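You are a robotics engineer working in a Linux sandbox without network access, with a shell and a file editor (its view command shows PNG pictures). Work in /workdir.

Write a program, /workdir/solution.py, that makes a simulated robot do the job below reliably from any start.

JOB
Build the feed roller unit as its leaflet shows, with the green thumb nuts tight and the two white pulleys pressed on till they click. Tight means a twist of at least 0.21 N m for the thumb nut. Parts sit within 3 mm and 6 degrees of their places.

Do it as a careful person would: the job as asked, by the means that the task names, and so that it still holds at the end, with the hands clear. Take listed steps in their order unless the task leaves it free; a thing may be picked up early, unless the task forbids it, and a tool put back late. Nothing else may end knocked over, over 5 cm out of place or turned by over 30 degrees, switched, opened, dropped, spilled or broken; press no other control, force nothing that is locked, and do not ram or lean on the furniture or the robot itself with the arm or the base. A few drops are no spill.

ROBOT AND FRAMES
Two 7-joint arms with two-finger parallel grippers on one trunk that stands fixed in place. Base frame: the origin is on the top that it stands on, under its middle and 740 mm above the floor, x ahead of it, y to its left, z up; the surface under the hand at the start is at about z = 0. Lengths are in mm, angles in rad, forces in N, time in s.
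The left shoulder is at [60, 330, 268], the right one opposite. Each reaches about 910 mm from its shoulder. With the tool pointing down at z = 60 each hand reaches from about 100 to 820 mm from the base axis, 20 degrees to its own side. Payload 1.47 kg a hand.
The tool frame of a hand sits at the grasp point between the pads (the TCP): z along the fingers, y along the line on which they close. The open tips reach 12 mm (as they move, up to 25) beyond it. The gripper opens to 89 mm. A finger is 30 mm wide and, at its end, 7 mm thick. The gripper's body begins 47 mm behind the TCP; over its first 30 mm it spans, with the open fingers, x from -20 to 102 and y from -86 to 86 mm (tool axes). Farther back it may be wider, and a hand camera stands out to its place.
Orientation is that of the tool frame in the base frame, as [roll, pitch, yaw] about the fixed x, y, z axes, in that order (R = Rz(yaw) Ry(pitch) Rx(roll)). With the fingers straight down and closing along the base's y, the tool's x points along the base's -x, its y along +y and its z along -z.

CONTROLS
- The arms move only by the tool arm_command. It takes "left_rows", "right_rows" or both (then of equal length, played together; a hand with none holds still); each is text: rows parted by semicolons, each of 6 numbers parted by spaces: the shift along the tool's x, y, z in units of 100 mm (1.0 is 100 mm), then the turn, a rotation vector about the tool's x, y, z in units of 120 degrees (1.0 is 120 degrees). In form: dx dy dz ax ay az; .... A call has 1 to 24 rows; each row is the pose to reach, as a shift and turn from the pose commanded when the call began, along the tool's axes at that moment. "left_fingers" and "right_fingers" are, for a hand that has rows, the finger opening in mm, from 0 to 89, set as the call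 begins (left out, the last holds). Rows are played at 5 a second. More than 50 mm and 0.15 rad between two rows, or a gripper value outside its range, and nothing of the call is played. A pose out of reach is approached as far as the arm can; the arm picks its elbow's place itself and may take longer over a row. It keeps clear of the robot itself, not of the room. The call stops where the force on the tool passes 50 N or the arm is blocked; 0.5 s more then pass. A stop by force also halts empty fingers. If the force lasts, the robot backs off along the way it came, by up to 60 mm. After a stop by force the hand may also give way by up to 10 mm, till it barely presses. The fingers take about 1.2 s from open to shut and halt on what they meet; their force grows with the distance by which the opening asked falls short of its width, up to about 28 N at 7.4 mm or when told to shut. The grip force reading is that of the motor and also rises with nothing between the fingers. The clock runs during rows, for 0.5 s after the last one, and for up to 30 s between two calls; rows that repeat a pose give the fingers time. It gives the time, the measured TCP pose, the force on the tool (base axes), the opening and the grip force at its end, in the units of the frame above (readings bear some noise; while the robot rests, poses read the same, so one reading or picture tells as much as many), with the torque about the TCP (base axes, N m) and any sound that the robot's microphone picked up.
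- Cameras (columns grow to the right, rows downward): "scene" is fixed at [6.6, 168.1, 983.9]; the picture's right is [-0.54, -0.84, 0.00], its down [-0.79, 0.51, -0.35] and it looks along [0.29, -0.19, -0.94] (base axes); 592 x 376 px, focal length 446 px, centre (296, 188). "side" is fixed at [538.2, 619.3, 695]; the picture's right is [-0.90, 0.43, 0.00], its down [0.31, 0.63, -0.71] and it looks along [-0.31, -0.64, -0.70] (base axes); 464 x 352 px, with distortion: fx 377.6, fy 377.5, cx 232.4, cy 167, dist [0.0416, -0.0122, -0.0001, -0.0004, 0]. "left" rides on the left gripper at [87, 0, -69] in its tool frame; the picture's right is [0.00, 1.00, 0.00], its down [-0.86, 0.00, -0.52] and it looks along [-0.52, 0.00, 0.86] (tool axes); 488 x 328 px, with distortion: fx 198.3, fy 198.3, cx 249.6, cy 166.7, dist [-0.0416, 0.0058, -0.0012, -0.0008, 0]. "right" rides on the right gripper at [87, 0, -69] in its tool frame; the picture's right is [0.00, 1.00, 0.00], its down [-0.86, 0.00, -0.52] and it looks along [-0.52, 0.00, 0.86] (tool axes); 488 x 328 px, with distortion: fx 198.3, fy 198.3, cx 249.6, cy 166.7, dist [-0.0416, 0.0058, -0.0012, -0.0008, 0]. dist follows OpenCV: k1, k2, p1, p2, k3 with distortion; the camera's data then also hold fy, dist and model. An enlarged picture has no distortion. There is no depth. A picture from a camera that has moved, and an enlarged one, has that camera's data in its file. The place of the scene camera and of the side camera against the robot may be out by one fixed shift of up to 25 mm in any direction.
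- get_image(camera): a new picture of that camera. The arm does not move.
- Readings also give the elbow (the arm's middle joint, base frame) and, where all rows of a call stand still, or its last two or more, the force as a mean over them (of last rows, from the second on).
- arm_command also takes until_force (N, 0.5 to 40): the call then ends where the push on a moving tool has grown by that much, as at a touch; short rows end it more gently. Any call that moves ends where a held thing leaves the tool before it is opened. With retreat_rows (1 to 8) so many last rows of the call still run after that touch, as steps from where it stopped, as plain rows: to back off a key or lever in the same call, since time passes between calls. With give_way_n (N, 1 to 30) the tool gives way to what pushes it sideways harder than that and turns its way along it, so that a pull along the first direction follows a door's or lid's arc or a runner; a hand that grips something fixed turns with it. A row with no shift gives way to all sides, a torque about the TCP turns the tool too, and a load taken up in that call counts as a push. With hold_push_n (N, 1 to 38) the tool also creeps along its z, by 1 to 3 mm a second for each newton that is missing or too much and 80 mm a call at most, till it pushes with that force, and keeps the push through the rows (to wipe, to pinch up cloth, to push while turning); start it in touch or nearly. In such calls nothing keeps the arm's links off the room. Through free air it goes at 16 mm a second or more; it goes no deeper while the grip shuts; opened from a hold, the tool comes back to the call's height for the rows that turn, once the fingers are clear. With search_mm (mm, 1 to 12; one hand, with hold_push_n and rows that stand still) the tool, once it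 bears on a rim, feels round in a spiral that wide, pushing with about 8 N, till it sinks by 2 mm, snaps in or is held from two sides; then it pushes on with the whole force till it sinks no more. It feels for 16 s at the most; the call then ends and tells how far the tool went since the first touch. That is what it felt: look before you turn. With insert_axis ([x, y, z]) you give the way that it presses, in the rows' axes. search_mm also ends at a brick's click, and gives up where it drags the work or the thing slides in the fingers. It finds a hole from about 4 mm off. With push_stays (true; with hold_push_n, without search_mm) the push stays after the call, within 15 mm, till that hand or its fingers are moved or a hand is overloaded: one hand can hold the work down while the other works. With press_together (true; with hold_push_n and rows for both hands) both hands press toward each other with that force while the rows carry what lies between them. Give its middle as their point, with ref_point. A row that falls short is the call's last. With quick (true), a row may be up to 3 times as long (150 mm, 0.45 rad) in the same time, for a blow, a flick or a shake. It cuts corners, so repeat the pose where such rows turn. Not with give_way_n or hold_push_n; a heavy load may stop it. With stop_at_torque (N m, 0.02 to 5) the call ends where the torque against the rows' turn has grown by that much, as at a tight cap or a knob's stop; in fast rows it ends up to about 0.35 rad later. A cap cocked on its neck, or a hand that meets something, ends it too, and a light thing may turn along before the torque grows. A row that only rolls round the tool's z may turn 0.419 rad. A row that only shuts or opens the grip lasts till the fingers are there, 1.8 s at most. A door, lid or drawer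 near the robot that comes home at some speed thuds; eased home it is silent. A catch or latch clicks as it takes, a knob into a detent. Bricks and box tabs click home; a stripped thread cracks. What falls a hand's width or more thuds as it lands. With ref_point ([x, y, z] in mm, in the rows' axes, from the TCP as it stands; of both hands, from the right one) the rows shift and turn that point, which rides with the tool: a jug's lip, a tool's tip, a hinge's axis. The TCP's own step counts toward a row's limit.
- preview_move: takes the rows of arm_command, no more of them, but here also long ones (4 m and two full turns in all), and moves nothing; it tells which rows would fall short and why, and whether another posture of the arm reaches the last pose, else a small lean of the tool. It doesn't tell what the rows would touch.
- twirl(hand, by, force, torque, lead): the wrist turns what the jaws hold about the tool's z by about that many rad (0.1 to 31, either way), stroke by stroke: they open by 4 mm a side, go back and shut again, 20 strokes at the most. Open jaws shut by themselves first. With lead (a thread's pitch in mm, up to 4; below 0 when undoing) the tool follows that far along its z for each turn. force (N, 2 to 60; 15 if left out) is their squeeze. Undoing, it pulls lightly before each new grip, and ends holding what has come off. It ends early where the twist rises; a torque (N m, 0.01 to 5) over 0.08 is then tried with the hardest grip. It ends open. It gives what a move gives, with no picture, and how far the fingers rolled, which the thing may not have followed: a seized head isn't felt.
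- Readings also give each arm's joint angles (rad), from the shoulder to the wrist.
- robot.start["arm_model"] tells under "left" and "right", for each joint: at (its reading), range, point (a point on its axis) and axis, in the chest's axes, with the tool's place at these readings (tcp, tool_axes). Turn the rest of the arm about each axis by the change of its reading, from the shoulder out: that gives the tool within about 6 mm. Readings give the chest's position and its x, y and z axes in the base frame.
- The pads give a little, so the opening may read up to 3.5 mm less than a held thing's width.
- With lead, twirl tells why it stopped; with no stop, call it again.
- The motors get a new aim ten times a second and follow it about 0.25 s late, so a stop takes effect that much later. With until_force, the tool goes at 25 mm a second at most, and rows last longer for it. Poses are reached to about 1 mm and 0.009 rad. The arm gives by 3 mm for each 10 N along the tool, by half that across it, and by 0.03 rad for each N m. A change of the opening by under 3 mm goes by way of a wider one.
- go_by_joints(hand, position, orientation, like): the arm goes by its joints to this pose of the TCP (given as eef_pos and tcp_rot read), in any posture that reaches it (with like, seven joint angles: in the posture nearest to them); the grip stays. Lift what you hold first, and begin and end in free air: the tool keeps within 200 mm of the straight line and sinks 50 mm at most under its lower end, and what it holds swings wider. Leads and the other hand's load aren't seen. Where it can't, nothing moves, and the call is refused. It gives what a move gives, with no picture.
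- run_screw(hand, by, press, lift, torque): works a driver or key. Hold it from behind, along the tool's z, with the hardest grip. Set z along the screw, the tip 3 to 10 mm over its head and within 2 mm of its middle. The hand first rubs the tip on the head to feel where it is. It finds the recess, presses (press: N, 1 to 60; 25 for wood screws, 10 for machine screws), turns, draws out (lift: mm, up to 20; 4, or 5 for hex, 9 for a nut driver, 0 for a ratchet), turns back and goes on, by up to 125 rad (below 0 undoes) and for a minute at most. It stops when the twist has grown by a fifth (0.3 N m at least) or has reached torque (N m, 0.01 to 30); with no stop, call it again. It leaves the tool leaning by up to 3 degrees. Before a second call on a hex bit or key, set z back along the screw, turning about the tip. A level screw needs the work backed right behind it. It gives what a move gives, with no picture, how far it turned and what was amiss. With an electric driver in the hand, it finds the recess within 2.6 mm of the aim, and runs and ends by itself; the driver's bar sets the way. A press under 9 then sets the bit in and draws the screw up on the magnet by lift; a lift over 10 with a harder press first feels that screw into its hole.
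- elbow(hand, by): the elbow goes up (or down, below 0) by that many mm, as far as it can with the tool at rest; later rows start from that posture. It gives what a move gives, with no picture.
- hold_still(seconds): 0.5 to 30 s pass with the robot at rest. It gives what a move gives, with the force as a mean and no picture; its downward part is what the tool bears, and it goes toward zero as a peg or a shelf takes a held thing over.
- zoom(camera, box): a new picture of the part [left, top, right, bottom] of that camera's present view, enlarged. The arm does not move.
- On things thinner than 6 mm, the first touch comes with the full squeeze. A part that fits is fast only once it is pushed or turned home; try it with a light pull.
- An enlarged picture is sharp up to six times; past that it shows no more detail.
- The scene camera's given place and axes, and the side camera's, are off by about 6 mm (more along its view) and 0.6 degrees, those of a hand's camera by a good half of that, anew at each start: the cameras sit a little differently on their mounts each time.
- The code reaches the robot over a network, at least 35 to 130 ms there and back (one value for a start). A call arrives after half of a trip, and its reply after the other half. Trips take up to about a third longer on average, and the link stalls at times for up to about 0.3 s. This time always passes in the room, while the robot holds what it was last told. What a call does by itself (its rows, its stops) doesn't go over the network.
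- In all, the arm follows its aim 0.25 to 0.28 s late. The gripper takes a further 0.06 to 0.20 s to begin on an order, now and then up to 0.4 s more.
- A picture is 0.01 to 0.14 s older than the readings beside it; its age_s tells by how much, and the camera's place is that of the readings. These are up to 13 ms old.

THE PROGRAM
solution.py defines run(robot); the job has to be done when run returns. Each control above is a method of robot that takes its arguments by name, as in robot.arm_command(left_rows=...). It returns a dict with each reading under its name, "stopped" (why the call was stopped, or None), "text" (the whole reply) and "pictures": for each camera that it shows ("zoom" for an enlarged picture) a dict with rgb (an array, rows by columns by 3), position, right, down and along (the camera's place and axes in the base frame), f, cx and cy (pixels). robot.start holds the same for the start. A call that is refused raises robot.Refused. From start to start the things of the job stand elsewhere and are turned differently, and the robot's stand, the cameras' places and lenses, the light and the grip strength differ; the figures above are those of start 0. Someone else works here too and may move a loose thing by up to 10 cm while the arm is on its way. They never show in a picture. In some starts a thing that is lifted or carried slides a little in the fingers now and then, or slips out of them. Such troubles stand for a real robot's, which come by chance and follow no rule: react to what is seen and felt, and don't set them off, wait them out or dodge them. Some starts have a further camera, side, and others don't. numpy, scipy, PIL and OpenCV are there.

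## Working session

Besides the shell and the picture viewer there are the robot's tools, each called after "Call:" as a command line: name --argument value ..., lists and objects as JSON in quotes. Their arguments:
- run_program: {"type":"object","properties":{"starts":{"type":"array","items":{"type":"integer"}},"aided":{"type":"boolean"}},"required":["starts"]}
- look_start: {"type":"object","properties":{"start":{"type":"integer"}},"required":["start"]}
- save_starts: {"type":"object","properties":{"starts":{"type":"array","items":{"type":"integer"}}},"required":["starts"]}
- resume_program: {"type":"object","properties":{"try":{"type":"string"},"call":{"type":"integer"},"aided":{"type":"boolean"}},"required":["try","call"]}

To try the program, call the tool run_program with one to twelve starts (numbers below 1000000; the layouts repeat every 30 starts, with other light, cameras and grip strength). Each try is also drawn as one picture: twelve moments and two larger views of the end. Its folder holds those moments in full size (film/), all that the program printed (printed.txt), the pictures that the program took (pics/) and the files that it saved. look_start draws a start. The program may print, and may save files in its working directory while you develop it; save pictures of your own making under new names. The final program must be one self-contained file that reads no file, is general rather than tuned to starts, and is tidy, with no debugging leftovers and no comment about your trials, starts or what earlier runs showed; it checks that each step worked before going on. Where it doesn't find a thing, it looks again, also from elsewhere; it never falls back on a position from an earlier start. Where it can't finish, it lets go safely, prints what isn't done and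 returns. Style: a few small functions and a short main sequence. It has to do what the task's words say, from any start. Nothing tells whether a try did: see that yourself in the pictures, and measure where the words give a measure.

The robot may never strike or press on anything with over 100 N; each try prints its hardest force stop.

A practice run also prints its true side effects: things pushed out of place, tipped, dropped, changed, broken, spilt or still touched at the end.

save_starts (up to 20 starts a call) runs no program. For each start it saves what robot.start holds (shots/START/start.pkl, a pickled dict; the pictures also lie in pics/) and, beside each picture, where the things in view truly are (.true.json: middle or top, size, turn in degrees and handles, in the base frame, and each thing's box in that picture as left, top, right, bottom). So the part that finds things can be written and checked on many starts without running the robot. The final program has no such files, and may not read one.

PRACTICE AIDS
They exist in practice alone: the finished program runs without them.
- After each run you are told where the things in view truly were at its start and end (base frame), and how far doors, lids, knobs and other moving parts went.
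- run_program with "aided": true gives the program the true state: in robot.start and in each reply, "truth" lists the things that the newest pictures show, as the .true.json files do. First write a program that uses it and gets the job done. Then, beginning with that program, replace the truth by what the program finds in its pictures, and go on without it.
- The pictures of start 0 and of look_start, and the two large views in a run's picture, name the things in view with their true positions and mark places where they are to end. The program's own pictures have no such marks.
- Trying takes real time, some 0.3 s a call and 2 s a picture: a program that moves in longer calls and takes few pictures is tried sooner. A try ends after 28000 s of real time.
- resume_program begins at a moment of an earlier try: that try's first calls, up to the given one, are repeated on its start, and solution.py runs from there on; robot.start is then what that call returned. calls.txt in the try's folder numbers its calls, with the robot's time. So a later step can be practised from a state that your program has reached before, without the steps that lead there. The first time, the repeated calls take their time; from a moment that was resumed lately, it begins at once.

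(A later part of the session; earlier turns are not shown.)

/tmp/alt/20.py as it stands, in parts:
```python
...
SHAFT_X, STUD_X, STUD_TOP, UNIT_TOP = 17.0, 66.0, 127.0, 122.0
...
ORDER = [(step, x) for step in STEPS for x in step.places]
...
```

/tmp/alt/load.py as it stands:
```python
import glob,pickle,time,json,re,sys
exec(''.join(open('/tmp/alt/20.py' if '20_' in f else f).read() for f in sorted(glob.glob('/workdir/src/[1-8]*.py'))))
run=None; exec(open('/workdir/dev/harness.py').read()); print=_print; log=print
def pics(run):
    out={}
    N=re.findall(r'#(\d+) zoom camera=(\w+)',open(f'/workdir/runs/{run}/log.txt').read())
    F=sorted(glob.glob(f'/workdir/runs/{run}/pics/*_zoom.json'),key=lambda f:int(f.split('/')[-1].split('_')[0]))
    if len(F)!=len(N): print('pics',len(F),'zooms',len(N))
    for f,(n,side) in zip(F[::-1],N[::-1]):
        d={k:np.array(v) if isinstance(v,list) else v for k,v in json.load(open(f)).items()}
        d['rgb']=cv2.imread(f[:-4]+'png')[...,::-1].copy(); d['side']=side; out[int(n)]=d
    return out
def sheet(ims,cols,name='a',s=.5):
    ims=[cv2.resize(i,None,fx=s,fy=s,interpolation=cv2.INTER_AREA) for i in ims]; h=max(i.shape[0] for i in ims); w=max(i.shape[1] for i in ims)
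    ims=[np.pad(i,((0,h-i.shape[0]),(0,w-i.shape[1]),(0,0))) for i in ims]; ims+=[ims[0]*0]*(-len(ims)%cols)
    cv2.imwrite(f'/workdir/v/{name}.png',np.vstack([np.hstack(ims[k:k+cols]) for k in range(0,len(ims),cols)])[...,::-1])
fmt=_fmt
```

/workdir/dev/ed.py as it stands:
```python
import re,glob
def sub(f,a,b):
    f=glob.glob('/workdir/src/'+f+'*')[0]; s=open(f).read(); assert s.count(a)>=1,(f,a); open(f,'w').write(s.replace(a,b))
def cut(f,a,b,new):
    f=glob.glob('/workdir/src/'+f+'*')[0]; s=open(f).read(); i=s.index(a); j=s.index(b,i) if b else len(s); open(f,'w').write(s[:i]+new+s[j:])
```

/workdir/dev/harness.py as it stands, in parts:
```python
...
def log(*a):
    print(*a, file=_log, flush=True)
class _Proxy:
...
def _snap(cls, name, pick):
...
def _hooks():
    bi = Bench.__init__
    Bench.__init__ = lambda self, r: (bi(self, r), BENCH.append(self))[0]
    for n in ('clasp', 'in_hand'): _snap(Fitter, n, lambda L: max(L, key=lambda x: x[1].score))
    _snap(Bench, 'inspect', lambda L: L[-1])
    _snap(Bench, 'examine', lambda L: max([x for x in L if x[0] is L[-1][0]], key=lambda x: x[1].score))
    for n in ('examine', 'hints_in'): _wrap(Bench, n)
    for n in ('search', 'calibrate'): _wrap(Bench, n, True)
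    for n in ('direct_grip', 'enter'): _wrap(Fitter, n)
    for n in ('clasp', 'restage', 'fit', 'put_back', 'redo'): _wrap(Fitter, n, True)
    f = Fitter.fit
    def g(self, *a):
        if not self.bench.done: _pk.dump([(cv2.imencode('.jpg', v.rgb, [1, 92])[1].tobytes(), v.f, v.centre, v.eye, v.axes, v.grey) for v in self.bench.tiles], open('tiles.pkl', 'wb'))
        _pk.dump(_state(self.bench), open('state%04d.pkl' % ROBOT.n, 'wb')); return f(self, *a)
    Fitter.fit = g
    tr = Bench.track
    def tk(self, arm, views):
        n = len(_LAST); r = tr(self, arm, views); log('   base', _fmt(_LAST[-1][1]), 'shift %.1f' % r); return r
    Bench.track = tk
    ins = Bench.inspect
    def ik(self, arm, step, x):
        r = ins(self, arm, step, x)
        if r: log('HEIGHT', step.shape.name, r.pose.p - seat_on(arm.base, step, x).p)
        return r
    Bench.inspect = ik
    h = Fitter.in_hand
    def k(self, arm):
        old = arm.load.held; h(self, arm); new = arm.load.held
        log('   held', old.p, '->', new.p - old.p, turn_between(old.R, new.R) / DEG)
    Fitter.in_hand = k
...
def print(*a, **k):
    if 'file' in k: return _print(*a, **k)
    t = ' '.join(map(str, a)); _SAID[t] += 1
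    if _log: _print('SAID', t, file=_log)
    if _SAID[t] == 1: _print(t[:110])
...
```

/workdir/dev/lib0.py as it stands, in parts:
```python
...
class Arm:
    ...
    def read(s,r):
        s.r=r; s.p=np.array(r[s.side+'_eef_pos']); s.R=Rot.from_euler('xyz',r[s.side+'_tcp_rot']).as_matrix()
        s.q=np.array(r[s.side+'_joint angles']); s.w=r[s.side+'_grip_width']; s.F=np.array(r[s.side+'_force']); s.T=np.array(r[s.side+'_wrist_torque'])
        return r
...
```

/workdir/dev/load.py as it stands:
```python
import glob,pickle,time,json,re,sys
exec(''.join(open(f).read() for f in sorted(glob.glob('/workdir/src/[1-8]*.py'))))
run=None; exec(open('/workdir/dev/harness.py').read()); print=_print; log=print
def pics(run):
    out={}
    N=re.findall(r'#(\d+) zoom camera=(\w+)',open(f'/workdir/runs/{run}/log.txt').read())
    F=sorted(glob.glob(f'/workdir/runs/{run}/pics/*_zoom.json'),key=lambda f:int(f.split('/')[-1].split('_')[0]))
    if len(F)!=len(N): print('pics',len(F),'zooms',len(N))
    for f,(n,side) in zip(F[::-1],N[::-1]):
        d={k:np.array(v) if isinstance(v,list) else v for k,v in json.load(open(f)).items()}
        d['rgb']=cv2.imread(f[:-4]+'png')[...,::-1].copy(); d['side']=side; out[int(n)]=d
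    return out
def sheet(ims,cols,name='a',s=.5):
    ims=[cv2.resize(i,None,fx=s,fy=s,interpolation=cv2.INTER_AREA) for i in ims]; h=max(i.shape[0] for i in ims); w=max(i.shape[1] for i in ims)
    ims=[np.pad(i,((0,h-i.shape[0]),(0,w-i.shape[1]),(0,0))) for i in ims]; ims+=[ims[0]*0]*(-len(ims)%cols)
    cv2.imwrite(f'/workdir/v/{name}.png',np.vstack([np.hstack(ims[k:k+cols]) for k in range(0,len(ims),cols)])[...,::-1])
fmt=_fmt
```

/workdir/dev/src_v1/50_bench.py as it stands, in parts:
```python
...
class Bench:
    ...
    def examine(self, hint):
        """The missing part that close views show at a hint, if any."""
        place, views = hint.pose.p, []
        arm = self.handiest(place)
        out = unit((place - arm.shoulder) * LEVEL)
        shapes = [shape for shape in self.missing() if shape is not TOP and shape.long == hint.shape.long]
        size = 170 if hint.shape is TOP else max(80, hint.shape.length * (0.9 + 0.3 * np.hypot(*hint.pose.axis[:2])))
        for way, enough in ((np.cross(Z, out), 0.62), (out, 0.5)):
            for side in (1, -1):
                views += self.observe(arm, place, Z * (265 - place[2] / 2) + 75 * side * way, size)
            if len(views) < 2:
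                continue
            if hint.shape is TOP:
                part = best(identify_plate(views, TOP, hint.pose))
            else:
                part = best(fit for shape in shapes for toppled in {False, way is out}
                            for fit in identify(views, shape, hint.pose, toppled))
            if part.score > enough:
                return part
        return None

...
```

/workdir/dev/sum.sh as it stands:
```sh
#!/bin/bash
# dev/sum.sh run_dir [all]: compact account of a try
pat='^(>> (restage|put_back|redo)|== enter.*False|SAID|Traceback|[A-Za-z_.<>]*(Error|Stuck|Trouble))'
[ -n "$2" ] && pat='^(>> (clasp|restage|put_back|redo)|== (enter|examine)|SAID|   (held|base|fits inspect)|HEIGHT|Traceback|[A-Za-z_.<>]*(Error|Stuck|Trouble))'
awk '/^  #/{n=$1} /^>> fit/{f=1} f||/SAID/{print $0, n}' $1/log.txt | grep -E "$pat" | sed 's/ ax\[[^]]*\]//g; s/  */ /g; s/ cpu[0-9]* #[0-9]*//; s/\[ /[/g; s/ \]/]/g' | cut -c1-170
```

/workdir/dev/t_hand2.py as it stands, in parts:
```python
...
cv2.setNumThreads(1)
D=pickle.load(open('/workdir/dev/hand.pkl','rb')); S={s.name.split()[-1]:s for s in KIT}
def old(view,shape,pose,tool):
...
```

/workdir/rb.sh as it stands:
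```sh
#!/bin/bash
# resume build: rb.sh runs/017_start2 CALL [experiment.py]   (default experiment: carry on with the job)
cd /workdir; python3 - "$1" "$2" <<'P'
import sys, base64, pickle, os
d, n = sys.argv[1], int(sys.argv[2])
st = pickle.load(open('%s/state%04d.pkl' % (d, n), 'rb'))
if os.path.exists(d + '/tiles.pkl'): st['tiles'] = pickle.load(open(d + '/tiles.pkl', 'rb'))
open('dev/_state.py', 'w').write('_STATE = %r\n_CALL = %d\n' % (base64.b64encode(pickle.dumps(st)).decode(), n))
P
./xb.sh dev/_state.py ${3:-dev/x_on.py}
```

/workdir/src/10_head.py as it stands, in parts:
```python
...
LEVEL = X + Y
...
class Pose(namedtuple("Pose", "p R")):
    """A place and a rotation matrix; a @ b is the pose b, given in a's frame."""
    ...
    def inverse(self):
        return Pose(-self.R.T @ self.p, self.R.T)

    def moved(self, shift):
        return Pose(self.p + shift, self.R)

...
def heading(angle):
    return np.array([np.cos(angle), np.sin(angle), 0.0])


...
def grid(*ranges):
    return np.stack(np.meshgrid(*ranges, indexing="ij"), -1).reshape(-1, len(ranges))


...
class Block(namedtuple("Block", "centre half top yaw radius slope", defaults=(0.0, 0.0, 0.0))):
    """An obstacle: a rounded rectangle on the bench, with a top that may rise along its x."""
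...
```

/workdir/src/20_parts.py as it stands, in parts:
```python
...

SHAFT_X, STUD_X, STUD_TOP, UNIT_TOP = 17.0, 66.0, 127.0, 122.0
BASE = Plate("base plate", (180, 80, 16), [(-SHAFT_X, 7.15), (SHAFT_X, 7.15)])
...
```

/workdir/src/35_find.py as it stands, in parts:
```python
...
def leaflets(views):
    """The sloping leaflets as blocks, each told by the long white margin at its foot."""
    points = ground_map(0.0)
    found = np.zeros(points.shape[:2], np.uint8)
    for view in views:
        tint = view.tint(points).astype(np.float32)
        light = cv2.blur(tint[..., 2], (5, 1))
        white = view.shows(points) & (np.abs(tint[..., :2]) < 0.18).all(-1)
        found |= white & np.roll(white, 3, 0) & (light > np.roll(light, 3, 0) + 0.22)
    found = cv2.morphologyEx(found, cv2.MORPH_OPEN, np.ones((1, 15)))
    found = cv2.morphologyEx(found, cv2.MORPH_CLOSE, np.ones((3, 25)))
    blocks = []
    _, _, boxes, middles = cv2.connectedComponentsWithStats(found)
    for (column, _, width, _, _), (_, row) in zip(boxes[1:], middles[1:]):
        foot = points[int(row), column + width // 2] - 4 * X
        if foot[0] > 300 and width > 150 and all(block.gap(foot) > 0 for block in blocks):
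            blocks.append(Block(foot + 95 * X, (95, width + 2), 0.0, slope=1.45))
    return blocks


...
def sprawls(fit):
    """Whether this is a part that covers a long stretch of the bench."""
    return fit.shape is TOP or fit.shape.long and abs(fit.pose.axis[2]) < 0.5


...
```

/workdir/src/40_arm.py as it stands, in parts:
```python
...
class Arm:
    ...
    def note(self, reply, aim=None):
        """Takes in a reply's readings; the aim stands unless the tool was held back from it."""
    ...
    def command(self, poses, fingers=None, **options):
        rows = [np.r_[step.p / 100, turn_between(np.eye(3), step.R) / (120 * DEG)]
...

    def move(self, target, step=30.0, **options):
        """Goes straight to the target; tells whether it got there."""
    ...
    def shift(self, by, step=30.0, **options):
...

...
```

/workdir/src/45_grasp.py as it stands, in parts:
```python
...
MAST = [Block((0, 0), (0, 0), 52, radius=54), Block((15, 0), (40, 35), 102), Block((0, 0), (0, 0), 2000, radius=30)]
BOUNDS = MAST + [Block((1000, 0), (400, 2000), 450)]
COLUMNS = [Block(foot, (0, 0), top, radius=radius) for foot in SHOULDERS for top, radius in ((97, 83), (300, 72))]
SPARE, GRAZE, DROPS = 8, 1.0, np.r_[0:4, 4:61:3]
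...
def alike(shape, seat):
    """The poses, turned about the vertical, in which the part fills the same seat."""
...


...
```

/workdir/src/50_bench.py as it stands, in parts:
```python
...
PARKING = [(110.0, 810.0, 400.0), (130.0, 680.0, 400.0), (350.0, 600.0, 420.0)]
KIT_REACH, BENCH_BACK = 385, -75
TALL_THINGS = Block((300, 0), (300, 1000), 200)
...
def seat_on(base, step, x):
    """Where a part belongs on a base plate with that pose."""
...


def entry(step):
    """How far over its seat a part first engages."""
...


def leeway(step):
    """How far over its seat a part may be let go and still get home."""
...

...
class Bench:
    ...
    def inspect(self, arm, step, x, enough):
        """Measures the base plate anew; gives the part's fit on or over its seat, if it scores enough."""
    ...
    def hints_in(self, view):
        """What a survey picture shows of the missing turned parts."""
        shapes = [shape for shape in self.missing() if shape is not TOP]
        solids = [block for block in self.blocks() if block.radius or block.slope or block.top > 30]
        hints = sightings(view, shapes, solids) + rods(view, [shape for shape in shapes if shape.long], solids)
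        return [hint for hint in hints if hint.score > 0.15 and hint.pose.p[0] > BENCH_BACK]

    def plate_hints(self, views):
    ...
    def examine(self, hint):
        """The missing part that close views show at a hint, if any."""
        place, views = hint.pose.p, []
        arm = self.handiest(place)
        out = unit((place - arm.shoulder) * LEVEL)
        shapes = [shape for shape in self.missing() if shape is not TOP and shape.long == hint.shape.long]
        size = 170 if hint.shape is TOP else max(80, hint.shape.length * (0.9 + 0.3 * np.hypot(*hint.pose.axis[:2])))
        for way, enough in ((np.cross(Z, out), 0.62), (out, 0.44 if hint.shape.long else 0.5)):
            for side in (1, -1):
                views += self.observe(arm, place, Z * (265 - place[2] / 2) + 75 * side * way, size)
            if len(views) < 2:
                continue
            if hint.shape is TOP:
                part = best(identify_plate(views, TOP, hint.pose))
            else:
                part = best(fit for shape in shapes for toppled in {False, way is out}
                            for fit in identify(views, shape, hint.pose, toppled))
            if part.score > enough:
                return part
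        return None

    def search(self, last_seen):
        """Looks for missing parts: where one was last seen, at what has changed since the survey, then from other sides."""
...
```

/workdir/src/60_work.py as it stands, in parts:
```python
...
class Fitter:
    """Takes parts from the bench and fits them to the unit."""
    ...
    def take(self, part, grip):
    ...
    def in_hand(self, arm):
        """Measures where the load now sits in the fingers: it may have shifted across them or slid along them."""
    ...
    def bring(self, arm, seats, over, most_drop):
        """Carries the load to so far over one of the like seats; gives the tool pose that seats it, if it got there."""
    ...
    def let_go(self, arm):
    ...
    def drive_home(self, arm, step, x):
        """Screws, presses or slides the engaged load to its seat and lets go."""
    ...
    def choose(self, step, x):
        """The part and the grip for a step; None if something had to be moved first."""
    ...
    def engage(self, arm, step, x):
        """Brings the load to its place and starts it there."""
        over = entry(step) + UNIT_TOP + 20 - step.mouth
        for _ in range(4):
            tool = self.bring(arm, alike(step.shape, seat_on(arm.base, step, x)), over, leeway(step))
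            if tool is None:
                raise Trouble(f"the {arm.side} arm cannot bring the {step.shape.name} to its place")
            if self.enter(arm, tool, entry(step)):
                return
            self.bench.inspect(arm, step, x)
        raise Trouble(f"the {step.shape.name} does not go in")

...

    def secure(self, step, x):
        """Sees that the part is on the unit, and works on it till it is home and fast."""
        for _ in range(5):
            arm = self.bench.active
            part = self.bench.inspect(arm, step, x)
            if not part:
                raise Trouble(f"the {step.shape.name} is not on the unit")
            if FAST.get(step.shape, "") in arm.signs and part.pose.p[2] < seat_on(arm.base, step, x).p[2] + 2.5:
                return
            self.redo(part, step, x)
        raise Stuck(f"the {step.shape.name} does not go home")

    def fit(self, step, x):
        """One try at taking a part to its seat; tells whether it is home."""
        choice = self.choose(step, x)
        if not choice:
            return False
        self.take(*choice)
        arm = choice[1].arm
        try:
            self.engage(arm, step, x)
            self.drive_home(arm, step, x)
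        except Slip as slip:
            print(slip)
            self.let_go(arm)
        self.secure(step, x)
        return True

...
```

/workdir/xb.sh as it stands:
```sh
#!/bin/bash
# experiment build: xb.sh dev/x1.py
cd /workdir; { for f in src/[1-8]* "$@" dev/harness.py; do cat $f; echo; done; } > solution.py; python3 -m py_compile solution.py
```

```bash
cd /workdir; sed -n '/#494 /,/#527 /p' runs/025_start37/log.txt | grep "give_way" | cut -c1-8,85-330 | sed 's/F changed by as much as was asked; the commanded.*//' ; tail -3 runs/025_start37/calls.txt | cut -c1-200; cat /tmp/hand.out; grep -c . runs/025_start37/calls.txt
```

```text
  #495 a   0.    0.  ] -> t880 p [262.5, -306.3, 49.9] F [0.1, -0.3, 0.6] T [-0.01, 0.03, 0.02] w 22.2 28.2 stopped in row 5: 
  #497 a   0.    0.  ] -> t882 p [262.6, -306.1, 49.7] F [-0.4, -0.1, 1.3] T [-0.02, 0.02, 0.02] w 22.2 28.1 stopped in row 5: 
  #499 a   0.    0.  ] -> t885 p [263.2, -305.7, 50.6] F [-0.4, -0.3, 1.0] T [-0.03, -0.01, 0.02] w 22.2 27.6 stopped in row 4: 
  #501 a   0.    0.  ] -> t887 p [261.9, -305.4, 49.6] F [-1.2, -0.6, 0.5] T [-0.02, 0.06, -0.02] w 22.2 28.1 stopped in row 5: 
  #503 a   0.    0.  ] -> t889 p [261.9, -306.3, 48.0] F [0.3, 0.1, -0.4] T [0.0, -0.01, 0.0] w 22.2 27.9  {'right hand out of reach, approached as far as the arm can': "row 4 (row 4: the arm would meet the robot's body; short by 2.0 mm and 0.0 rad)"}
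  #505 a   0.    0.  ] -> t892 p [262.0, -307.1, 49.7] F [0.4, 0.7, 0.6] T [0.02, 0.01, 0.01] w 22.2 27.7 stopped in row 4: 
  #507 a   0.    0.  ] -> t894 p [262.8, -307.0, 50.2] F [-0.3, -1.1, 0.2] T [0.01, 0.0, -0.02] w 22.2 28.0 stopped in row 5: 
  #509 a   0.    0.  ] -> t897 p [262.6, -306.9, 50.1] F [0.3, 0.2, 0.0] T [-0.01, 0.0, 0.05] w 22.2 27.8 stopped in row 5: 
  #511 a   0.    0.  ] -> t899 p [265.2, -305.8, 51.0] F [0.3, -0.5, 0.2] T [0.03, 0.0, 0.02] w 22.2 27.8 stopped in row 4: 
  #513 a   0.    0.  ] -> t901 p [262.6, -304.6, 50.3] F [-0.8, -0.9, 1.0] T [-0.02, 0.02, -0.01] w 22.2 28.0 stopped in row 5: 
  #515 a   0.    0.  ] -> t904 p [261.6, -305.1, 49.6] F [0.7, 0.2, -0.5] T [-0.02, -0.03, 0.03] w 22.2 28.4 stopped in row 5: 
  #517 a   0.    0.  ] -> t906 p [260.3, -304.7, 52.3] F [0.6, 0.3, -1.0] T [-0.02, 0.01, 0.02] w 22.2 28.3  {'right hand out of reach, approached as far as the arm can': "row 2 (row 2: the arm would meet the robot's body; short by 1.0 mm and 0.0 rad)"}
  #519 a   0.    0.  ] -> t908 p [260.1, -306.7, 55.5] F [0.2, 0.1, -1.0] T [0.02, -0.02, 0.03] w 22.2 27.7  {'right hand out of reach, approached as far as the arm can': "row 2 (row 2: the arm would meet the robot's body; short by 1.0 mm and 0.0 rad)"}
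  #521 a   0.    0.  ] -> t910 p [260.4, -308.2, 55.9] F [0.7, 0.2, -0.7] T [0.01, -0.05, -0.01] w 22.2 28.5  {'right hand out of reach, approached as far as the arm can': "row 3 (row 3: the arm would meet the robot's body; short by 1.0 mm and 0.0 rad)"}
  #523 a   0.    0.  ] -> t913 p [261.4, -308.7, 50.6] F [0.1, 0.6, 0.6] T [-0.05, -0.02, 0.01] w 22.2 27.8 stopped in row 6: 
  #525 a   0.    0.  ] -> t915 p [264.3, -308.7, 50.7] F [-0.3, -1.4, 1.1] T [-0.05, 0.02, 0.0] w 22.2 27.1 stopped in row 5: 
  #527 a   0.    0.  ] -> t917 p [263.7, -307.2, 50.8] F [0.6, 0.7, 0.3] T [0.0, 0.0, 0.0] w 22.2 27.2 stopped in row 5: 
1492 2702.6 s zoom
1493 2704.3 s arm_command
1494 2707.6 s go_by_joints
1494
```

```bash
cd /workdir; cat dev/x_on.py; cat /tmp/hand.out; pgrep -f t_hand2 | wc -l; cat > /tmp/e.py <<'EOF'
import sys; sys.path.insert(0,'/workdir/dev')
from ed import *
sub('45','''BOUNDS = MAST + [Block((1000, 0), (400, 2000), 450)]
''','''# Leaflets slope up along the far side of the bench, and may do so beyond the ends of the survey too.
SLOPE = 1.45
BOUNDS = MAST + [Block((1000, 0), (400, 2000), 450), *(Block((465, y), (95, 300), 0, slope=SLOPE) for y in (-1240, 1240))]
''')
sub('35','0.0, slope=1.45))','0.0, slope=SLOPE))')
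sub('45','''# Leaflets slope up along the far side of the bench, and may do so beyond the ends of the survey too.
SLOPE = 1.45
''','''# Leaflets slope up along the far side of the bench, and may do so beyond the ends of the survey too.
''')
sub('20','SHAFT_X, STUD_X, STUD_TOP, UNIT_TOP = 17.0, 66.0, 127.0, 122.0','SHAFT_X, STUD_X, STUD_TOP, UNIT_TOP, SLOPE = 17.0, 66.0, 127.0, 122.0, 1.45')
sub('50','KIT_REACH, BENCH_BACK = 385, -75','KIT_REACH, SEARCH_REACH, BENCH_BACK = 385, 530, -75')
sub('50','''        return [hint for hint in hints if hint.score > 0.15 and hint.pose.p[0] > BENCH_BACK]''',
'''        return [hint for hint in hints if hint.score > 0.15 and hint.pose.p[0] > BENCH_BACK
                and abs(hint.pose.p[1] - self.base.p[1]) < SEARCH_REACH]''')
sub('50','''        for way, enough in ((np.cross(Z, out), 0.62), (out, 0.44 if hint.shape.long else 0.5)):''','''        for way, enough in ((np.cross(Z, out), 0.62), (out, 0.5)):''')
sub('50','''            if part.score > enough:
                return part
        return None

    def search''','''            if part.score > enough - 0.06 * (part.shape is not None and part.shape.long and sprawls(part)):
                return part
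        return None

    def search''')
sub('60','''            self.bench.inspect(arm, step, x)
        raise''','''            self.bench.inspect(arm, step, x, 0.0)
        raise''')
sub('60','''    def secure(self, step, x):''','''    def secure(self, step, x, enough):''')
sub('60','''part = self.bench.inspect(arm, step, x)
''','''part = self.bench.inspect(arm, step, x, enough)
''')
sub('60','''        arm = choice[1].arm
        try:
            self.engage(arm, step, x)
            self.drive_home(arm, step, x)
        except Slip as slip:
            print(slip)
            self.let_go(arm)
        self.secure(step, x)
''','''        arm, enough = choice[1].arm, 0.5
        try:
            self.engage(arm, step, x)
            enough = 0.42
            self.drive_home(arm, step, x)
        except Slip as slip:
            print(slip)
            self.let_go(arm)
        self.secure(step, x, enough)
''')
f='/workdir/dev/harness.py'; s=open(f).read()
s=s.replace("def ik(self, arm, step, x):\n        r = ins(self, arm, step, x)","def ik(self, arm, step, x, enough):\n        r = ins(self, arm, step, x, enough)")
s=s.replace("_snap(Bench, 'inspect', lambda L: L[-1])","_snap(Bench, 'inspect', lambda L: max([x for x in L if x[0] is L[-1][0]], key=lambda x: x[1].score))")
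open(f,'w').write(s)
EOF
python3 /tmp/e.py; ./xb.sh; grep -n "top bush\|#8[0-9][0-9] \|#9[0-9][0-9] " runs/025_start41/log.txt | head -0; dev/sum.sh runs/025_start41 all | tail -32 | cut -c1-150
```

```text
def experiment(robot, bench):
    fitter = Fitter(bench)
    bench.search(None)
    try:
        for step, x in ORDER[len(bench.done):]:
            fitter.install(step, x)
    except Stuck as reason: print('given up', reason)
    fitter.withdraw()
3
 fits inspect nut [261.6 45.5 122.] t0/-108 s0.77 #779
HEIGHT thumb nut [-0.32 0.52 0.16] #779
>> clasp bush [443.6 304.5 8.6] t0/-81 s0.90 grip 3.4 left pitch 0 tool [443.6 304.5 35.6] tilt 0 yaw 96 held [0. 0. 27.] #779
 held [-0.56 -0. 26.23] -> [1.31 0.07 -0.] [0. -0.18 0.] #793
== enter left [262.1 127.2 139.1] 33.50 -> True #795
 base plate [261.8 110.3 7.1] t0/0 s0.41 shift 1.1 #808
 fits inspect bush [263.6 126.4 123.9] t0/166 s0.55 #808
HEIGHT bronze bush [1.81 -0.84 11.04] #808
>> redo bush [263.6 126.4 123.9] t0/166 s0.55 bronze bush 17.00 #808
>> clasp bush [263.6 126.4 123.9] t0/166 s0.55 grip 2.8 left pitch 0 tool [263.6 126.4 150.9] tilt 0 yaw -90 held [0. 0. 27.] #808
 base plate [261.9 110.1 7.1] t0/0 s0.35 shift 0.0 #828
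 fits inspect bush [263. 127.1 126.2] t0/60 s0.53 #828
HEIGHT bronze bush [1.2 -0.22 13.29] #828
>> redo bush [263. 127.1 126.2] t0/60 s0.53 bronze bush 17.00 #828
>> clasp bush [263. 127.1 126.2] t0/60 s0.53 grip 2.6 left pitch 0 tool [263. 127.1 153.2] tilt 0 yaw -90 held [0. 0. 27.] #828
 base plate [262.1 109.9 7.1] t0/0 s0.41 shift 0.5 #848
 fits inspect bush [263. 126.9 125.8] t0/-101 s0.53 #848
HEIGHT bronze bush [1.24 -0.36 12.91] #848
>> redo bush [263. 126.9 125.8] t0/-101 s0.53 bronze bush 17.00 #848
>> clasp bush [263. 126.9 125.8] t0/-101 s0.53 grip 2.6 left pitch 0 tool [263. 126.9 152.8] tilt 0 yaw -90 held [0. 0. 27.] #848
 base plate [261.9 109.9 7.1] t0/0 s0.37 shift 0.5 #868
 fits inspect bush [262.6 126.6 126.2] t0/-42 s0.49 #868
HEIGHT bronze bush [0.82 -0.7 13.35] #868
>> redo bush [262.6 126.6 126.2] t0/-42 s0.49 bronze bush 17.00 #868
>> clasp bush [262.6 126.6 126.2] t0/-42 s0.49 grip 2.6 left pitch 0 tool [262.6 126.6 153.2] tilt 0 yaw -90 held [0. 0. 27.] #868
 base plate [261.9 110. 7.1] t0/0 s0.44 shift 0.4 #888
 fits inspect bush [263. 127. 125.7] t0/-68 s0.53 #888
HEIGHT bronze bush [1.2 -0.28 12.84] #888
>> redo bush [263. 127. 125.7] t0/-68 s0.53 bronze bush 17.00 #888
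>> clasp bush [263. 127. 125.7] t0/-68 s0.53 grip 2.6 left pitch 0 tool [263. 127. 152.7] tilt 0 yaw -90 held [0. 0. 27.] #888
SAID Given up: the bronze bush does not go home. Not fitted: bronze bush, bronze bush, pulley, pulley #901
SAID done 15 calls 905 clock 1787.9 real 2028 cpu 182 #905
```

```bash
cd /workdir; sed -n '/#794 /,/#801 /p;/#812 /,/#821 /p' runs/025_start41/log.txt | cut -c1-260 | sed 's/F changed by as much as was asked; the commanded.*//; s/arm_command//; s/left_//g'; cat > /tmp/a.py <<'EOF'
import sys; sys.path.insert(0,'/workdir/dev')
from st import *
P=pics('025_start41'); N=[n for n in sorted(P) if 800<n<830]; print(N)
sheet([P[n]['rgb'] for n in N[:6]],3,s=1.2)
EOF
python3 /tmp/a.py
```

```text
  #794  until_force=8 rows=1:[-1.4  -0.07 12.   -0.    0.18 -0.  ] -> t1638 p [264.0, 127.2, 181.3] F [-0.2, 0.2, -1.0] T [0.0, -0.02, 0.0] w 21.0 28.1  
  #795  until_force=5 give_way_n=1.5 rows=6:[-0.05 -0.   17.    0.    0.    0.  ] -> t1640 p [264.1, 127.6, 164.1] F [0.3, -0.3, -0.6] T [0.01, 0.01, 0.0] w 21.0 27.9  
== enter left [262.1 127.2 139.1] ax[ -0.   -0.2 -57.3] 33.50 -> True cpu0 #795
  #796  until_force=7 give_way_n=1.5 rows=6:[-0.07 -0.   23.5   0.    0.    0.  ] -> t1642 p [264.7, 126.9, 149.0] F [-0.2, 0.5, 0.6] T [0.02, -0.01, -0.02] w 21.0 27.8 stopped in row 6: 
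  #797  until_force=7 give_way_n=1.5 rows=3:[ 0.02 -0.01  8.87  0.    0.    0.  ] -> t1643 p [264.7, 126.9, 148.9] F [-0.5, 0.3, -0.2] T [0.02, 0.01, -0.01] w 21.0 27.7 stopped in row 2: 
  #798  until_force=7 give_way_n=1.5 rows=3:[ 0.02 -0.01  8.77  0.    0.    0.  ] -> t1644 p [264.7, 126.8, 148.9] F [-0.1, 1.1, 0.7] T [0.01, -0.01, -0.01] w 21.0 28.2 stopped in row 2: 
  #799  until_force=7 give_way_n=1.5 rows=3:[ 0.02 -0.01  8.77  0.    0.    0.  ] -> t1645 p [264.8, 126.8, 148.8] F [-0.5, -0.6, 0.3] T [0.01, -0.01, 0.0] w 21.0 28.2 stopped in row 3: 
  #800  rows=1:[0. 0. 0. 0. 0. 0.] fingers=30.0 -> t1646 p [264.8, 126.8, 148.8] F [0.1, -0.3, 0.5] T [0.02, -0.03, 0.0] w 29.4 0.0  
  #801  rows=4:[ -0.06   0.02 -30.     0.     0.     0.  ] -> t1647 p [264.9, 127.5, 178.8] F [-0.6, 0.0, -0.6] T [0.04, 0.01, 0.01] w 29.4 0.1  
  #812 zoom camera=left box=[198 129 303 200]
  #813  until_force=6 rows=3:[ 1.03 -0.86 30.    0.    0.    0.  ] -> t1663 p [264.4, 125.2, 171.0] F [-0.4, -0.5, -0.2] T [-0.04, -0.01, 0.0] w 29.4 0.1  
  #814  until_force=6 rows=4:[-0.  0. 20.  0.  0.  0.] -> t1664 p [265.3, 124.6, 151.0] F [0.5, 0.2, 0.1] T [-0.05, 0.01, -0.01] w 29.4 0.0  
  #815  rows=1:[0. 0. 0. 0. 0. 0.] fingers=0.0 -> t1666 p [265.1, 124.7, 150.8] F [-0.7, 0.3, 0.1] T [-0.02, 0.05, -0.02] w 21.1 27.5  
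   fits clasp bush [264.4 125.4 123.9] t0/166 s0.74
== clasp -> None cpu0 #815
  #816  until_force=7 give_way_n=1.5 rows=3:[-0.    0.    9.96  0.    0.    0.  ] -> t1666 p [265.2, 124.6, 150.5] F [-0.2, 0.6, -0.4] T [-0.02, 0.0, 0.02] w 21.1 28.2 stopped in row 3: 
  #817  until_force=7 give_way_n=1.5 rows=3:[ 0.02 -0.01  9.53  0.    0.    0.  ] -> t1668 p [265.2, 124.5, 150.5] F [-0.3, 1.3, 0.4] T [0.03, 0.01, 0.01] w 21.1 27.5 stopped in row 3: 
  #818  until_force=7 give_way_n=1.5 rows=3:[ 0.02 -0.01  9.53  0.    0.    0.  ] -> t1669 p [265.2, 124.6, 150.5] F [-1.2, 0.2, 0.4] T [0.03, -0.02, -0.01] w 21.1 27.6 stopped in row 2: 
  #819  until_force=7 give_way_n=1.5 rows=3:[ 0.02 -0.01  9.53  0.    0.    0.  ] -> t1670 p [265.2, 124.5, 150.5] F [-0.3, 0.7, 0.3] T [0.03, 0.01, 0.01] w 21.1 28.2 stopped in row 2: 
  #820  rows=1:[0. 0. 0. 0. 0. 0.] fingers=30.1 -> t1671 p [265.1, 124.5, 150.5] F [-0.4, -0.2, 0.5] T [0.04, -0.03, 0.0] w 29.5 0.1  
  #821  rows=4:[ -0.06   0.05 -30.     0.     0.     0.  ] -> t1672 p [266.3, 124.7, 181.4] F [0.9, -0.2, -0.7] T [-0.02, -0.04, -0.01] w 29.5 0.0  
[804, 805, 807, 808, 812, 824, 825, 827, 828]
```

```bash
cd /workdir; cat /tmp/hand.out; cat > /tmp/b.py <<'EOF'
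import re,glob,numpy as np
A=[];B=[];C=[]
P=lambda l:np.array(re.search(r' p \[([^\]]*)\]',l).group(1).split(','),float)
for f in sorted(glob.glob('/workdir/runs/02[15]_start*/log.txt')):
    L=open(f).read().split('\n')
    for i,l in enumerate(L):
        if l.startswith('== enter') and L[i-3].startswith('   held') and 'stopped' not in L[i-1]:
            t=np.array(re.search(r'\[([^\]]*)\]',l).group(1).split(),float); m=float(re.search(r'\] ([\d.]+) ->',l).group(1))
            A.append(np.r_[(P(L[i-2])-t)[:2],(P(L[i-1])-t)[:2],m])
        # clasp: hover 20 above, then down
        if l.startswith('   fits clasp') and 'until_force=6' in L[i-2] and 'until_force=6' in L[i-3] and 'tilt 0' in ''.join(x for x in L[i-14:i] if x.startswith('>> clasp')):
            t=np.array(re.search(r'\[([^\]]*)\]',l).group(1).split(),float)
            B.append(np.r_[(P(L[i-3])-t)[:2],(P(L[i-2])-t)[:2]])
for name,M in (('enter',np.array(A)),('clasp',np.array(B))):
    print(name,len(M),M[:,:4].std(0).round(2),[round(np.corrcoef(M[:,k],M[:,k+2])[0,1],2) for k in (0,1)],(M[:,2:4]-M[:,:2]).std(0).round(2))
EOF
python3 /tmp/b.py
```

```text
enter 305 [0.59 0.59 0.53 0.52] [np.float64(0.82), np.float64(0.8)] [0.34 0.36]
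clasp 434 [0.57 1.27 0.46 1.25] [np.float64(0.31), np.float64(0.86)] [0.61 0.66]
```

```bash
cd /workdir; cat > dev/x_ent.py <<'EOF'
def experiment(robot, bench):
    fitter = Fitter(bench); step, x = ORDER[0]
    part, grip = fitter.choose(step, x); fitter.take(part, grip); arm = grip.arm
    tool = fitter.bring(arm, alike(step.shape, seat_on(arm.base, step, x)), entry(step) + UNIT_TOP + 20 - step.mouth, leeway(step))
    level = tool.p[2] + entry(step); centre = tool.p * LEVEL
    for name in 'ABCDE':
        for off in grid([-0.9, -0.3, 0.3, 0.9], [-0.7, 0, 0.7], [0.0]):
            hover = Pose(centre + off + Z * (level + 6), tool.R)
            arm.move(hover, 20, until_force=15)
            e0 = arm.pose.p - hover.p
            arm.shift(-e0 * LEVEL, give_way_n=3)
            p0 = arm.pose.p
            f, s, g = dict(A=(5, 3, 1.5), B=(12, 3, 1.5), C=(12, 1.5, 1.0), D=(5, 3, 1.5), E=(20, 2, 1.5))[name]
            arm.shift(-Z * 14.5, s, until_force=f, give_way_n=g)
            p1 = arm.pose.p
            if name == 'D' and p1[2] > level - 5:
                arm.note(robot.arm_command(**{arm.side + '_rows': '; '.join(['0 0 0 0 0 0'] * 10)}, hold_push_n=10, give_way_n=1))
            log('TRY', name, off[:2], 'land', e0[:2], 'fixed', (p0 - hover.p)[:2], 'touch', p1 - centre - Z * level, 'end', arm.pose.p - centre - Z * level)
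            arm.shift(Z * (level + 3 - arm.aim.p[2]), 5, give_way_n=2)
        arm.move(Pose(centre + Z * (level + 60), tool.R)); fitter.in_hand(arm); log('TRY held', arm.load.held.p)
EOF
./rb.sh runs/025_start37 255 dev/x_ent.py; cat /tmp/hand.out
```

```text
(no output)
```

Call:
resume_program --try "025_start37" --call 255

```text
start 37: the program ran to its end; ended at 827 s after 271 calls; force stops 0; side effects: feed bush is still touched; picture: runs/026_start37/film.png
truly, at the start (base frame, mm): bronze bush middle [237.0, 37.0, 9.0], turned 82.0 degrees; roller shaft middle [382.0, -148.0, 75.0], turned 90.0 degrees; feed roller middle [96.0, -147.0, 11.0], turned -45.0 degrees; feed roller middle [335.0, -242.0, 11.0], turned -49.0 degrees; short sleeve middle [445.0, -100.0, 15.0], turned 56.0 degrees; long pillar middle [382.0, -36.0, 52.0], turned 90.0 degrees; bronze bush middle [118.0, 54.0, 9.0], turned -178.0 degrees; bronze bush middle [423.0, -361.0, 9.0], turned -1.0 degrees; roller shaft middle [315.0, -427.0, 75.0], turned 92.0 degrees; feed roller middle [113.0, -432.0, 19.0], turned -75.0 degrees; feed roller middle [271.0, -545.0, 19.0], turned -26.0 degrees; short sleeve middle [334.0, -485.0, 23.0], turned -76.0 degrees; long pillar middle [319.0, -539.0, 52.0], turned 92.0 degrees; bronze bush middle [250.0, -495.0, 17.0], turned -179.0 degrees; top plate middle [382.0, -290.0, 5.0], turned -90.0 degrees; thumb nut middle [175.0, -218.0, 8.0], turned -130.0 degrees
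truly, at the end (base frame, mm): bronze bush middle [237.0, 37.0, 9.0], turned 82.0 degrees; roller shaft middle [382.0, -148.0, 75.0], turned 90.0 degrees; feed roller middle [96.0, -147.0, 11.0], turned -45.0 degrees; feed roller middle [335.0, -242.0, 11.0], turned -49.0 degrees; short sleeve middle [445.0, -100.0, 15.0], turned 56.0 degrees; long pillar middle [382.0, -36.0, 52.0], turned 90.0 degrees; bronze bush middle [118.0, 54.0, 9.0], turned -178.0 degrees; bronze bush middle [423.0, -361.0, 9.0], turned -1.0 degrees; roller shaft middle [315.0, -427.0, 75.0], turned 92.0 degrees; feed roller middle [113.0, -432.0, 19.0], turned -75.0 degrees; feed roller middle [271.0, -545.0, 19.0], turned -26.0 degrees; short sleeve middle [334.0, -485.0, 23.0], turned -76.0 degrees; long pillar middle [319.0, -539.0, 52.0], turned 92.0 degrees; bronze bush middle [266.0, -275.0, 89.0], turned -27.0 degrees; top plate middle [382.0, -290.0, 5.0], turned -90.0 degrees; thumb nut middle [175.0, -218.0, 8.0], turned -130.0 degrees
done 0 calls 526 clock 826.4 real 244 cpu 3
```

```bash
cd /workdir; grep "^TRY\|   held" runs/026_start37/log.txt | sed 's/  */ /g; s/\[ /[/g; s/ \]/]/g' | cut -c1-130; grep -c "out of reach" runs/026_start37/log.txt; cat /tmp/hand.out
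```

```text
 held [-0.07 -0. 27.1] -> [1.93 -0.01 0.] [-0. -0.08 -0.]
TRY A [-0.9 -0.7] land [0.76 0.47] fixed [-0.34 -0.03] touch [-0.34 -0.03 -0.76] end [-0.34 -0.03 -0.76]
TRY A [-0.9 0.] land [0.26 -0.43] fixed [0.26 -0.43] touch [-0.64 0.77 -8.16] end [-0.64 0.77 -8.16]
TRY A [-0.9 0.7] land [0.06 -0.33] fixed [0.06 -0.33] touch [-0.64 0.77 -8.26] end [-0.64 0.77 -8.26]
TRY A [-0.3 -0.7] land [-0.34 -0.13] fixed [-0.24 -0.13] touch [0.66 -0.23 -0.26] end [0.66 -0.23 -0.26]
TRY A [-0.3 0.] land [-0.64 -0.73] fixed [0.16 0.47] touch [-0.14 0.47 -1.46] end [-0.14 0.47 -1.46]
TRY A [-0.3 0.7] land [0.16 -0.03] fixed [0.16 -0.03] touch [-0.64 0.97 -8.76] end [-0.64 0.97 -8.76]
TRY A [0.3 -0.7] land [-0.24 0.17] fixed [-0.24 0.27] touch [0.06 -0.03 -0.76] end [0.06 -0.03 -0.76]
TRY A [0.3 0.] land [0.56 -0.03] fixed [0.66 -0.03] touch [0.16 -0.13 -0.66] end [0.16 -0.13 -0.66]
TRY A [0.3 0.7] land [-0.24 -0.93] fixed [0.16 0.47] touch [0.76 1.37 -0.56] end [0.76 1.37 -0.56]
TRY A [0.9 -0.7] land [0.56 0.17] fixed [-0.34 -0.33] touch [0.96 -0.73 0.24] end [0.96 -0.73 0.24]
TRY A [0.9 0.] land [0.56 -0.23] fixed [-0.14 0.57] touch [0.16 0.27 -1.16] end [0.16 0.27 -1.16]
TRY A [0.9 0.7] land [0.36 0.17] fixed [-0.84 -0.23] touch [0.16 0.37 -0.96] end [0.16 0.37 -0.96]
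 held [1.87 -0.01 27.1] -> [-0.29 -0.16 -0.] [-0. 0.04 -0.]
TRY held [1.57 -0.16 27.1]
TRY B [-0.9 -0.7] land [0.26 -0.23] fixed [-0.14 0.57] touch [-0.64 0.67 -7.86] end [-0.64 0.67 -7.86]
TRY B [-0.9 0.] land [0.66 0.27] fixed [-0.14 -0.23] touch [-0.64 0.27 -8.16] end [-0.64 0.27 -8.16]
TRY B [-0.9 0.7] land [0.16 0.57] fixed [0.26 0.47] touch [-0.74 0.57 -8.26] end [-0.74 0.57 -8.26]
TRY B [-0.3 -0.7] land [0.86 0.67] fixed [-0.64 -0.23] touch [-0.34 -0.03 -7.56] end [-0.34 -0.03 -7.56]
TRY B [-0.3 0.] land [0.06 0.87] fixed [-0.34 -0.33] touch [-0.24 -0.03 -8.16] end [-0.24 -0.03 -8.16]
TRY B [-0.3 0.7] land [0.26 0.67] fixed [-0.54 0.47] touch [-0.44 0.37 -8.36] end [-0.44 0.37 -8.36]
TRY B [0.3 -0.7] land [0.16 0.47] fixed [0.06 0.57] touch [-0.44 -0.13 -1.86] end [-0.44 -0.13 -1.86]
TRY B [0.3 0.] land [0.26 0.57] fixed [0.86 -0.63] touch [0.26 -0.63 -0.66] end [0.26 -0.63 -0.66]
TRY B [0.3 0.7] land [0.36 -0.03] fixed [0.36 -0.13] touch [0.46 0.47 -1.86] end [0.46 0.47 -1.86]
TRY B [0.9 -0.7] land [-0.44 0.27] fixed [0.36 -0.53] touch [1.66 -1.03 -0.16] end [1.66 -1.03 -0.16]
TRY B [0.9 0.] land [0.16 -0.23] fixed [0.16 -0.33] touch [0.36 0.67 -2.06] end [0.36 0.67 -2.06]
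TRY B [0.9 0.7] land [-0.54 -0.13] fixed [0.46 0.47] touch [1.56 1.17 -0.66] end [1.56 1.17 -0.66]
 held [1.57 -0.16 27.1] -> [-1.26 0.18 0.] [-0. 0.25 0.]
TRY held [0.32 0.01 27.1]
TRY C [-0.9 -0.7] land [0.76 0.77] fixed [-0.14 0.47] touch [-0.54 -0.03 -7.86] end [-0.54 -0.03 -7.86]
TRY C [-0.9 0.] land [0.56 1.27] fixed [0.46 -0.53] touch [-0.54 0.17 -8.56] end [-0.54 0.17 -8.56]
TRY C [-0.9 0.7] land [0.56 0.87] fixed [0.56 0.87] touch [-0.84 0.57 -8.56] end [-0.84 0.57 -8.56]
TRY C [-0.3 -0.7] land [0.76 0.67] fixed [-0.14 0.27] touch [-0.44 0.17 -7.96] end [-0.44 0.17 -7.96]
TRY C [-0.3 0.] land [0.06 0.77] fixed [-0.04 0.77] touch [-0.44 0.27 -8.06] end [-0.44 0.27 -8.06]
TRY C [-0.3 0.7] land [-0.14 0.97] fixed [0.46 -0.03] touch [-0.24 0.67 -8.36] end [-0.24 0.67 -8.36]
TRY C [0.3 -0.7] land [-0.24 1.27] fixed [0.56 -0.13] touch [0.36 -0.03 -1.96] end [0.36 -0.03 -1.96]
TRY C [0.3 0.] land [-0.44 -0.33] fixed [0.56 0.27] touch [-0.24 0.67 -2.56] end [-0.24 0.67 -2.56]
TRY C [0.3 0.7] land [0.16 0.37] fixed [0.26 0.27] touch [-0.84 0.27 -7.86] end [-0.84 0.27 -7.86]
TRY C [0.9 -0.7] land [-0.64 -0.23] fixed [-0.74 -0.23] touch [-0.54 -0.13 -1.86] end [-0.54 -0.13 -1.86]
TRY C [0.9 0.] land [0.16 -0.03] fixed [0.26 -0.03] touch [0.66 0.37 -1.96] end [0.66 0.37 -1.96]
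TRY C [0.9 0.7] land [-0.24 -0.03] fixed [1.06 0.67] touch [0.76 0.57 -1.96] end [0.76 0.57 -1.96]
 held [0.32 0.01 27.1] -> [0.01 0.08 -0.] [-0. 0.24 0.]
TRY held [0.33 0.1 27.1]
TRY D [-0.9 -0.7] land [0.26 0.47] fixed [-0.84 0.17] touch [-0.84 -0.13 -6.96] end [-0.84 -0.13 -6.96]
TRY D [-0.9 0.] land [-0.14 0.47] fixed [-0.24 0.37] touch [-0.74 0.27 -7.66] end [-0.74 0.27 -7.66]
TRY D [-0.9 0.7] land [-0.84 0.37] fixed [0.86 -0.13] touch [-0.04 0.57 -2.66] end [-0.34 0.67 -10.46]
TRY D [-0.3 -0.7] land [-1.84 -0.13] fixed [-0.14 -0.33] touch [-0.24 -0.73 -1.76] end [-0.74 0.77 -10.76]
TRY D [-0.3 0.] land [-2.04 -0.33] fixed [0.16 -0.43] touch [0.16 -0.13 -2.66] end [-0.54 0.57 -10.66]
TRY D [-0.3 0.7] land [-0.04 -1.13] fixed [-0.74 -0.23] touch [-0.24 0.77 -10.86] end [-0.24 0.77 -10.86]
TRY D [0.3 -0.7] land [-0.04 -0.23] fixed [0.06 -0.13] touch [0.56 -0.43 -2.06] end [-0.84 0.87 -10.56]
TRY D [0.3 0.] land [-1.64 -0.73] fixed [-0.54 -0.03] touch [-0.04 0.37 -3.26] end [-0.54 0.47 -10.76]
TRY D [0.3 0.7] land [-2.74 -1.13] fixed [0.26 0.47] touch [0.36 0.87 -3.66] end [-0.44 0.87 -10.66]
TRY D [0.9 -0.7] land [-2.14 0.07] fixed [0.16 0.17] touch [1.06 -0.33 -2.36] end [-0.84 0.57 -10.76]
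TRY D [0.9 0.] land [-2.24 0.57] fixed [-0.44 -0.83] touch [0.86 -0.53 -2.26] end [-0.74 0.97 -10.76]
TRY D [0.9 0.7] land [-2.64 -0.63] fixed [-0.74 0.47] touch [0.76 1.07 -3.36] end [-0.74 0.77 -10.66]
 held [0.33 0.1 27.1] -> [-1.59 0.08 0.] [-0. -0.18 0.]
TRY held [-1.26 0.18 27.1]
TRY E [-0.9 -0.7] land [-2.14 -0.13] fixed [-0.14 -0.43] touch [-0.94 0.87 -10.46] end [-0.94 0.87 -10.46]
TRY E [-0.9 0.] land [-3.44 0.67] fixed [-0.14 0.77] touch [-0.84 0.87 -10.76] end [-0.84 0.87 -10.76]
TRY E [-0.9 0.7] land [-3.64 0.57] fixed [0.16 -0.13] touch [-0.74 0.87 -10.56] end [-0.74 0.87 -10.56]
TRY E [-0.3 -0.7] land [-3.64 1.17] fixed [0.46 -0.83] touch [-0.84 0.87 -10.16] end [-0.84 0.87 -10.16]
TRY E [-0.3 0.] land [-5.24 1.57] fixed [-0.14 -0.03] touch [-0.54 0.87 -10.66] end [-0.54 0.87 -10.66]
TRY E [-0.3 0.7] land [-5.64 1.87] fixed [-0.34 -0.43] touch [-0.34 0.97 -10.66] end [-0.34 0.97 -10.66]
TRY E [0.3 -0.7] land [0.26 -0.13] fixed [0.36 -0.03] touch [0.06 0.47 -5.46] end [0.06 0.47 -5.46]
TRY E [0.3 0.] land [1.76 -0.43] fixed [0.06 0.07] touch [-0.14 0.87 -5.96] end [-0.14 0.87 -5.96]
TRY E [0.3 0.7] land [2.26 -0.23] fixed [-0.74 0.07] touch [-0.34 0.77 -9.16] end [-0.34 0.77 -9.16]
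TRY E [0.9 -0.7] land [1.46 -0.43] fixed [0.36 -0.03] touch [1.06 -0.13 -4.76] end [1.06 -0.13 -4.76]
TRY E [0.9 0.] land [1.56 0.07] fixed [0.86 -0.43] touch [0.76 0.57 -5.56] end [0.76 0.57 -5.56]
TRY E [0.9 0.7] land [3.36 -0.43] fixed [0.06 0.17] touch [0.56 0.97 -6.06] end [0.56 0.97 -6.06]
 held [-1.26 0.18 27.1] -> [-0.15 -0.19 0.] [-0. -0.01 0.]
TRY held [-1.41 -0.01 27.1]
0
138 566.4073467254639
```

```bash
cd /workdir; grep -m3 -B1 "hold_push" runs/026_start37/log.txt | cut -c1-200; cat > dev/x_ent.py <<'EOF'
def experiment(robot, bench):
    fitter = Fitter(bench); step, x = ORDER[0]
    part, grip = fitter.choose(step, x); fitter.take(part, grip); arm = grip.arm
    tool = fitter.bring(arm, alike(step.shape, seat_on(arm.base, step, x)), entry(step) + UNIT_TOP + 20 - step.mouth, leeway(step))
    seat = tool @ arm.load.held; level = tool.p[2] + entry(step)
    for k in range(10):
        for name in 'FGD':
            off = (1.0, 1.6)[k % 2] * heading(0.5 * k - 2.2)
            arm.move(Pose(tool.p * LEVEL + Z * (level + 8), tool.R), 20, until_force=15); fitter.in_hand(arm)
            centre = (Pose(seat.p, seat.R) @ arm.load.held.inverse()).p * LEVEL
            hover = Pose(centre + off + Z * (level + 8), tool.R)
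            arm.move(hover, 20, until_force=15); p0 = arm.pose.p
            arm.shift(-Z * 17, 3, until_force=5, give_way_n=1.5); arm.aim = arm.pose
            p1 = arm.pose.p
            if p1[2] > level - 5.5:
                if name == 'D': arm.note(robot.arm_command(**{arm.side + '_rows': '; '.join(['0 0 0 0 0 0'] * 10)}, hold_push_n=10, give_way_n=1))
                if name == 'F': arm.shift(-Z * 8, 0.35, until_force=14, give_way_n=1)
                if name == 'G': arm.command([arm.aim.moved(-Z * d) for d in np.r_[1.5, np.linspace(3, 7, 20)]], until_force=16, give_way_n=1)
                arm.aim = arm.pose
            log('TRY', name, 'from', (p0 - centre)[:2], 'touch', p1 - centre - Z * level, 'end', arm.pose.p - centre - Z * level, 'held', arm.load.held.p[0].round(1))
            arm.shift(Z * (level + 3 - arm.aim.p[2]), 5, give_way_n=2); arm.aim = arm.pose
EOF
./rb.sh runs/025_start37 255 dev/x_ent.py
```

```text
  #428 arm_command until_force=5 give_way_n=1.5 right_rows=5:[-0.02  0.   14.5   0.    0.    0.  ] -> t699 p [261.9, -273.4, 49.3] F [-1.0, 0.7, 0.5] T [-0.03, 0.03, 0.02] w 21.2 27.9 stopped in row 5
  #429 arm_command right_rows=10:[0. 0. 0. 0. 0. 0.] hold_push_n=10 give_way_n=1 -> t702 p [261.6, -273.3, 41.5] F [1.9, -0.6, 10.2] T [-0.05, 0.0, -0.04] w 21.2 28.4  
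--
  #433 arm_command until_force=5 give_way_n=1.5 right_rows=5:[-0.02  0.   14.5   0.    0.    0.  ] -> t706 p [261.7, -274.7, 50.2] F [-0.6, 0.7, 0.5] T [0.04, 0.03, -0.02] w 21.2 27.7 stopped in row 3
  #434 arm_command right_rows=10:[0. 0. 0. 0. 0. 0.] hold_push_n=10 give_way_n=1 -> t708 p [261.2, -273.2, 41.2] F [2.9, -1.3, 4.0] T [-0.07, -0.01, 0.03] w 21.2 27.5  
--
  #438 arm_command until_force=5 give_way_n=1.5 right_rows=5:[-0.02  0.   14.5   0.    0.    0.  ] -> t712 p [262.1, -274.1, 49.3] F [-0.5, 0.5, 0.4] T [-0.01, -0.03, 0.01] w 21.2 28.4 stopped in row 
  #439 arm_command right_rows=10:[0. 0. 0. 0. 0. 0.] hold_push_n=10 give_way_n=1 -> t715 p [261.4, -273.4, 41.3] F [-2.7, 2.2, 11.1] T [-0.06, 0.11, 0.0] w 21.2 27.4  
```

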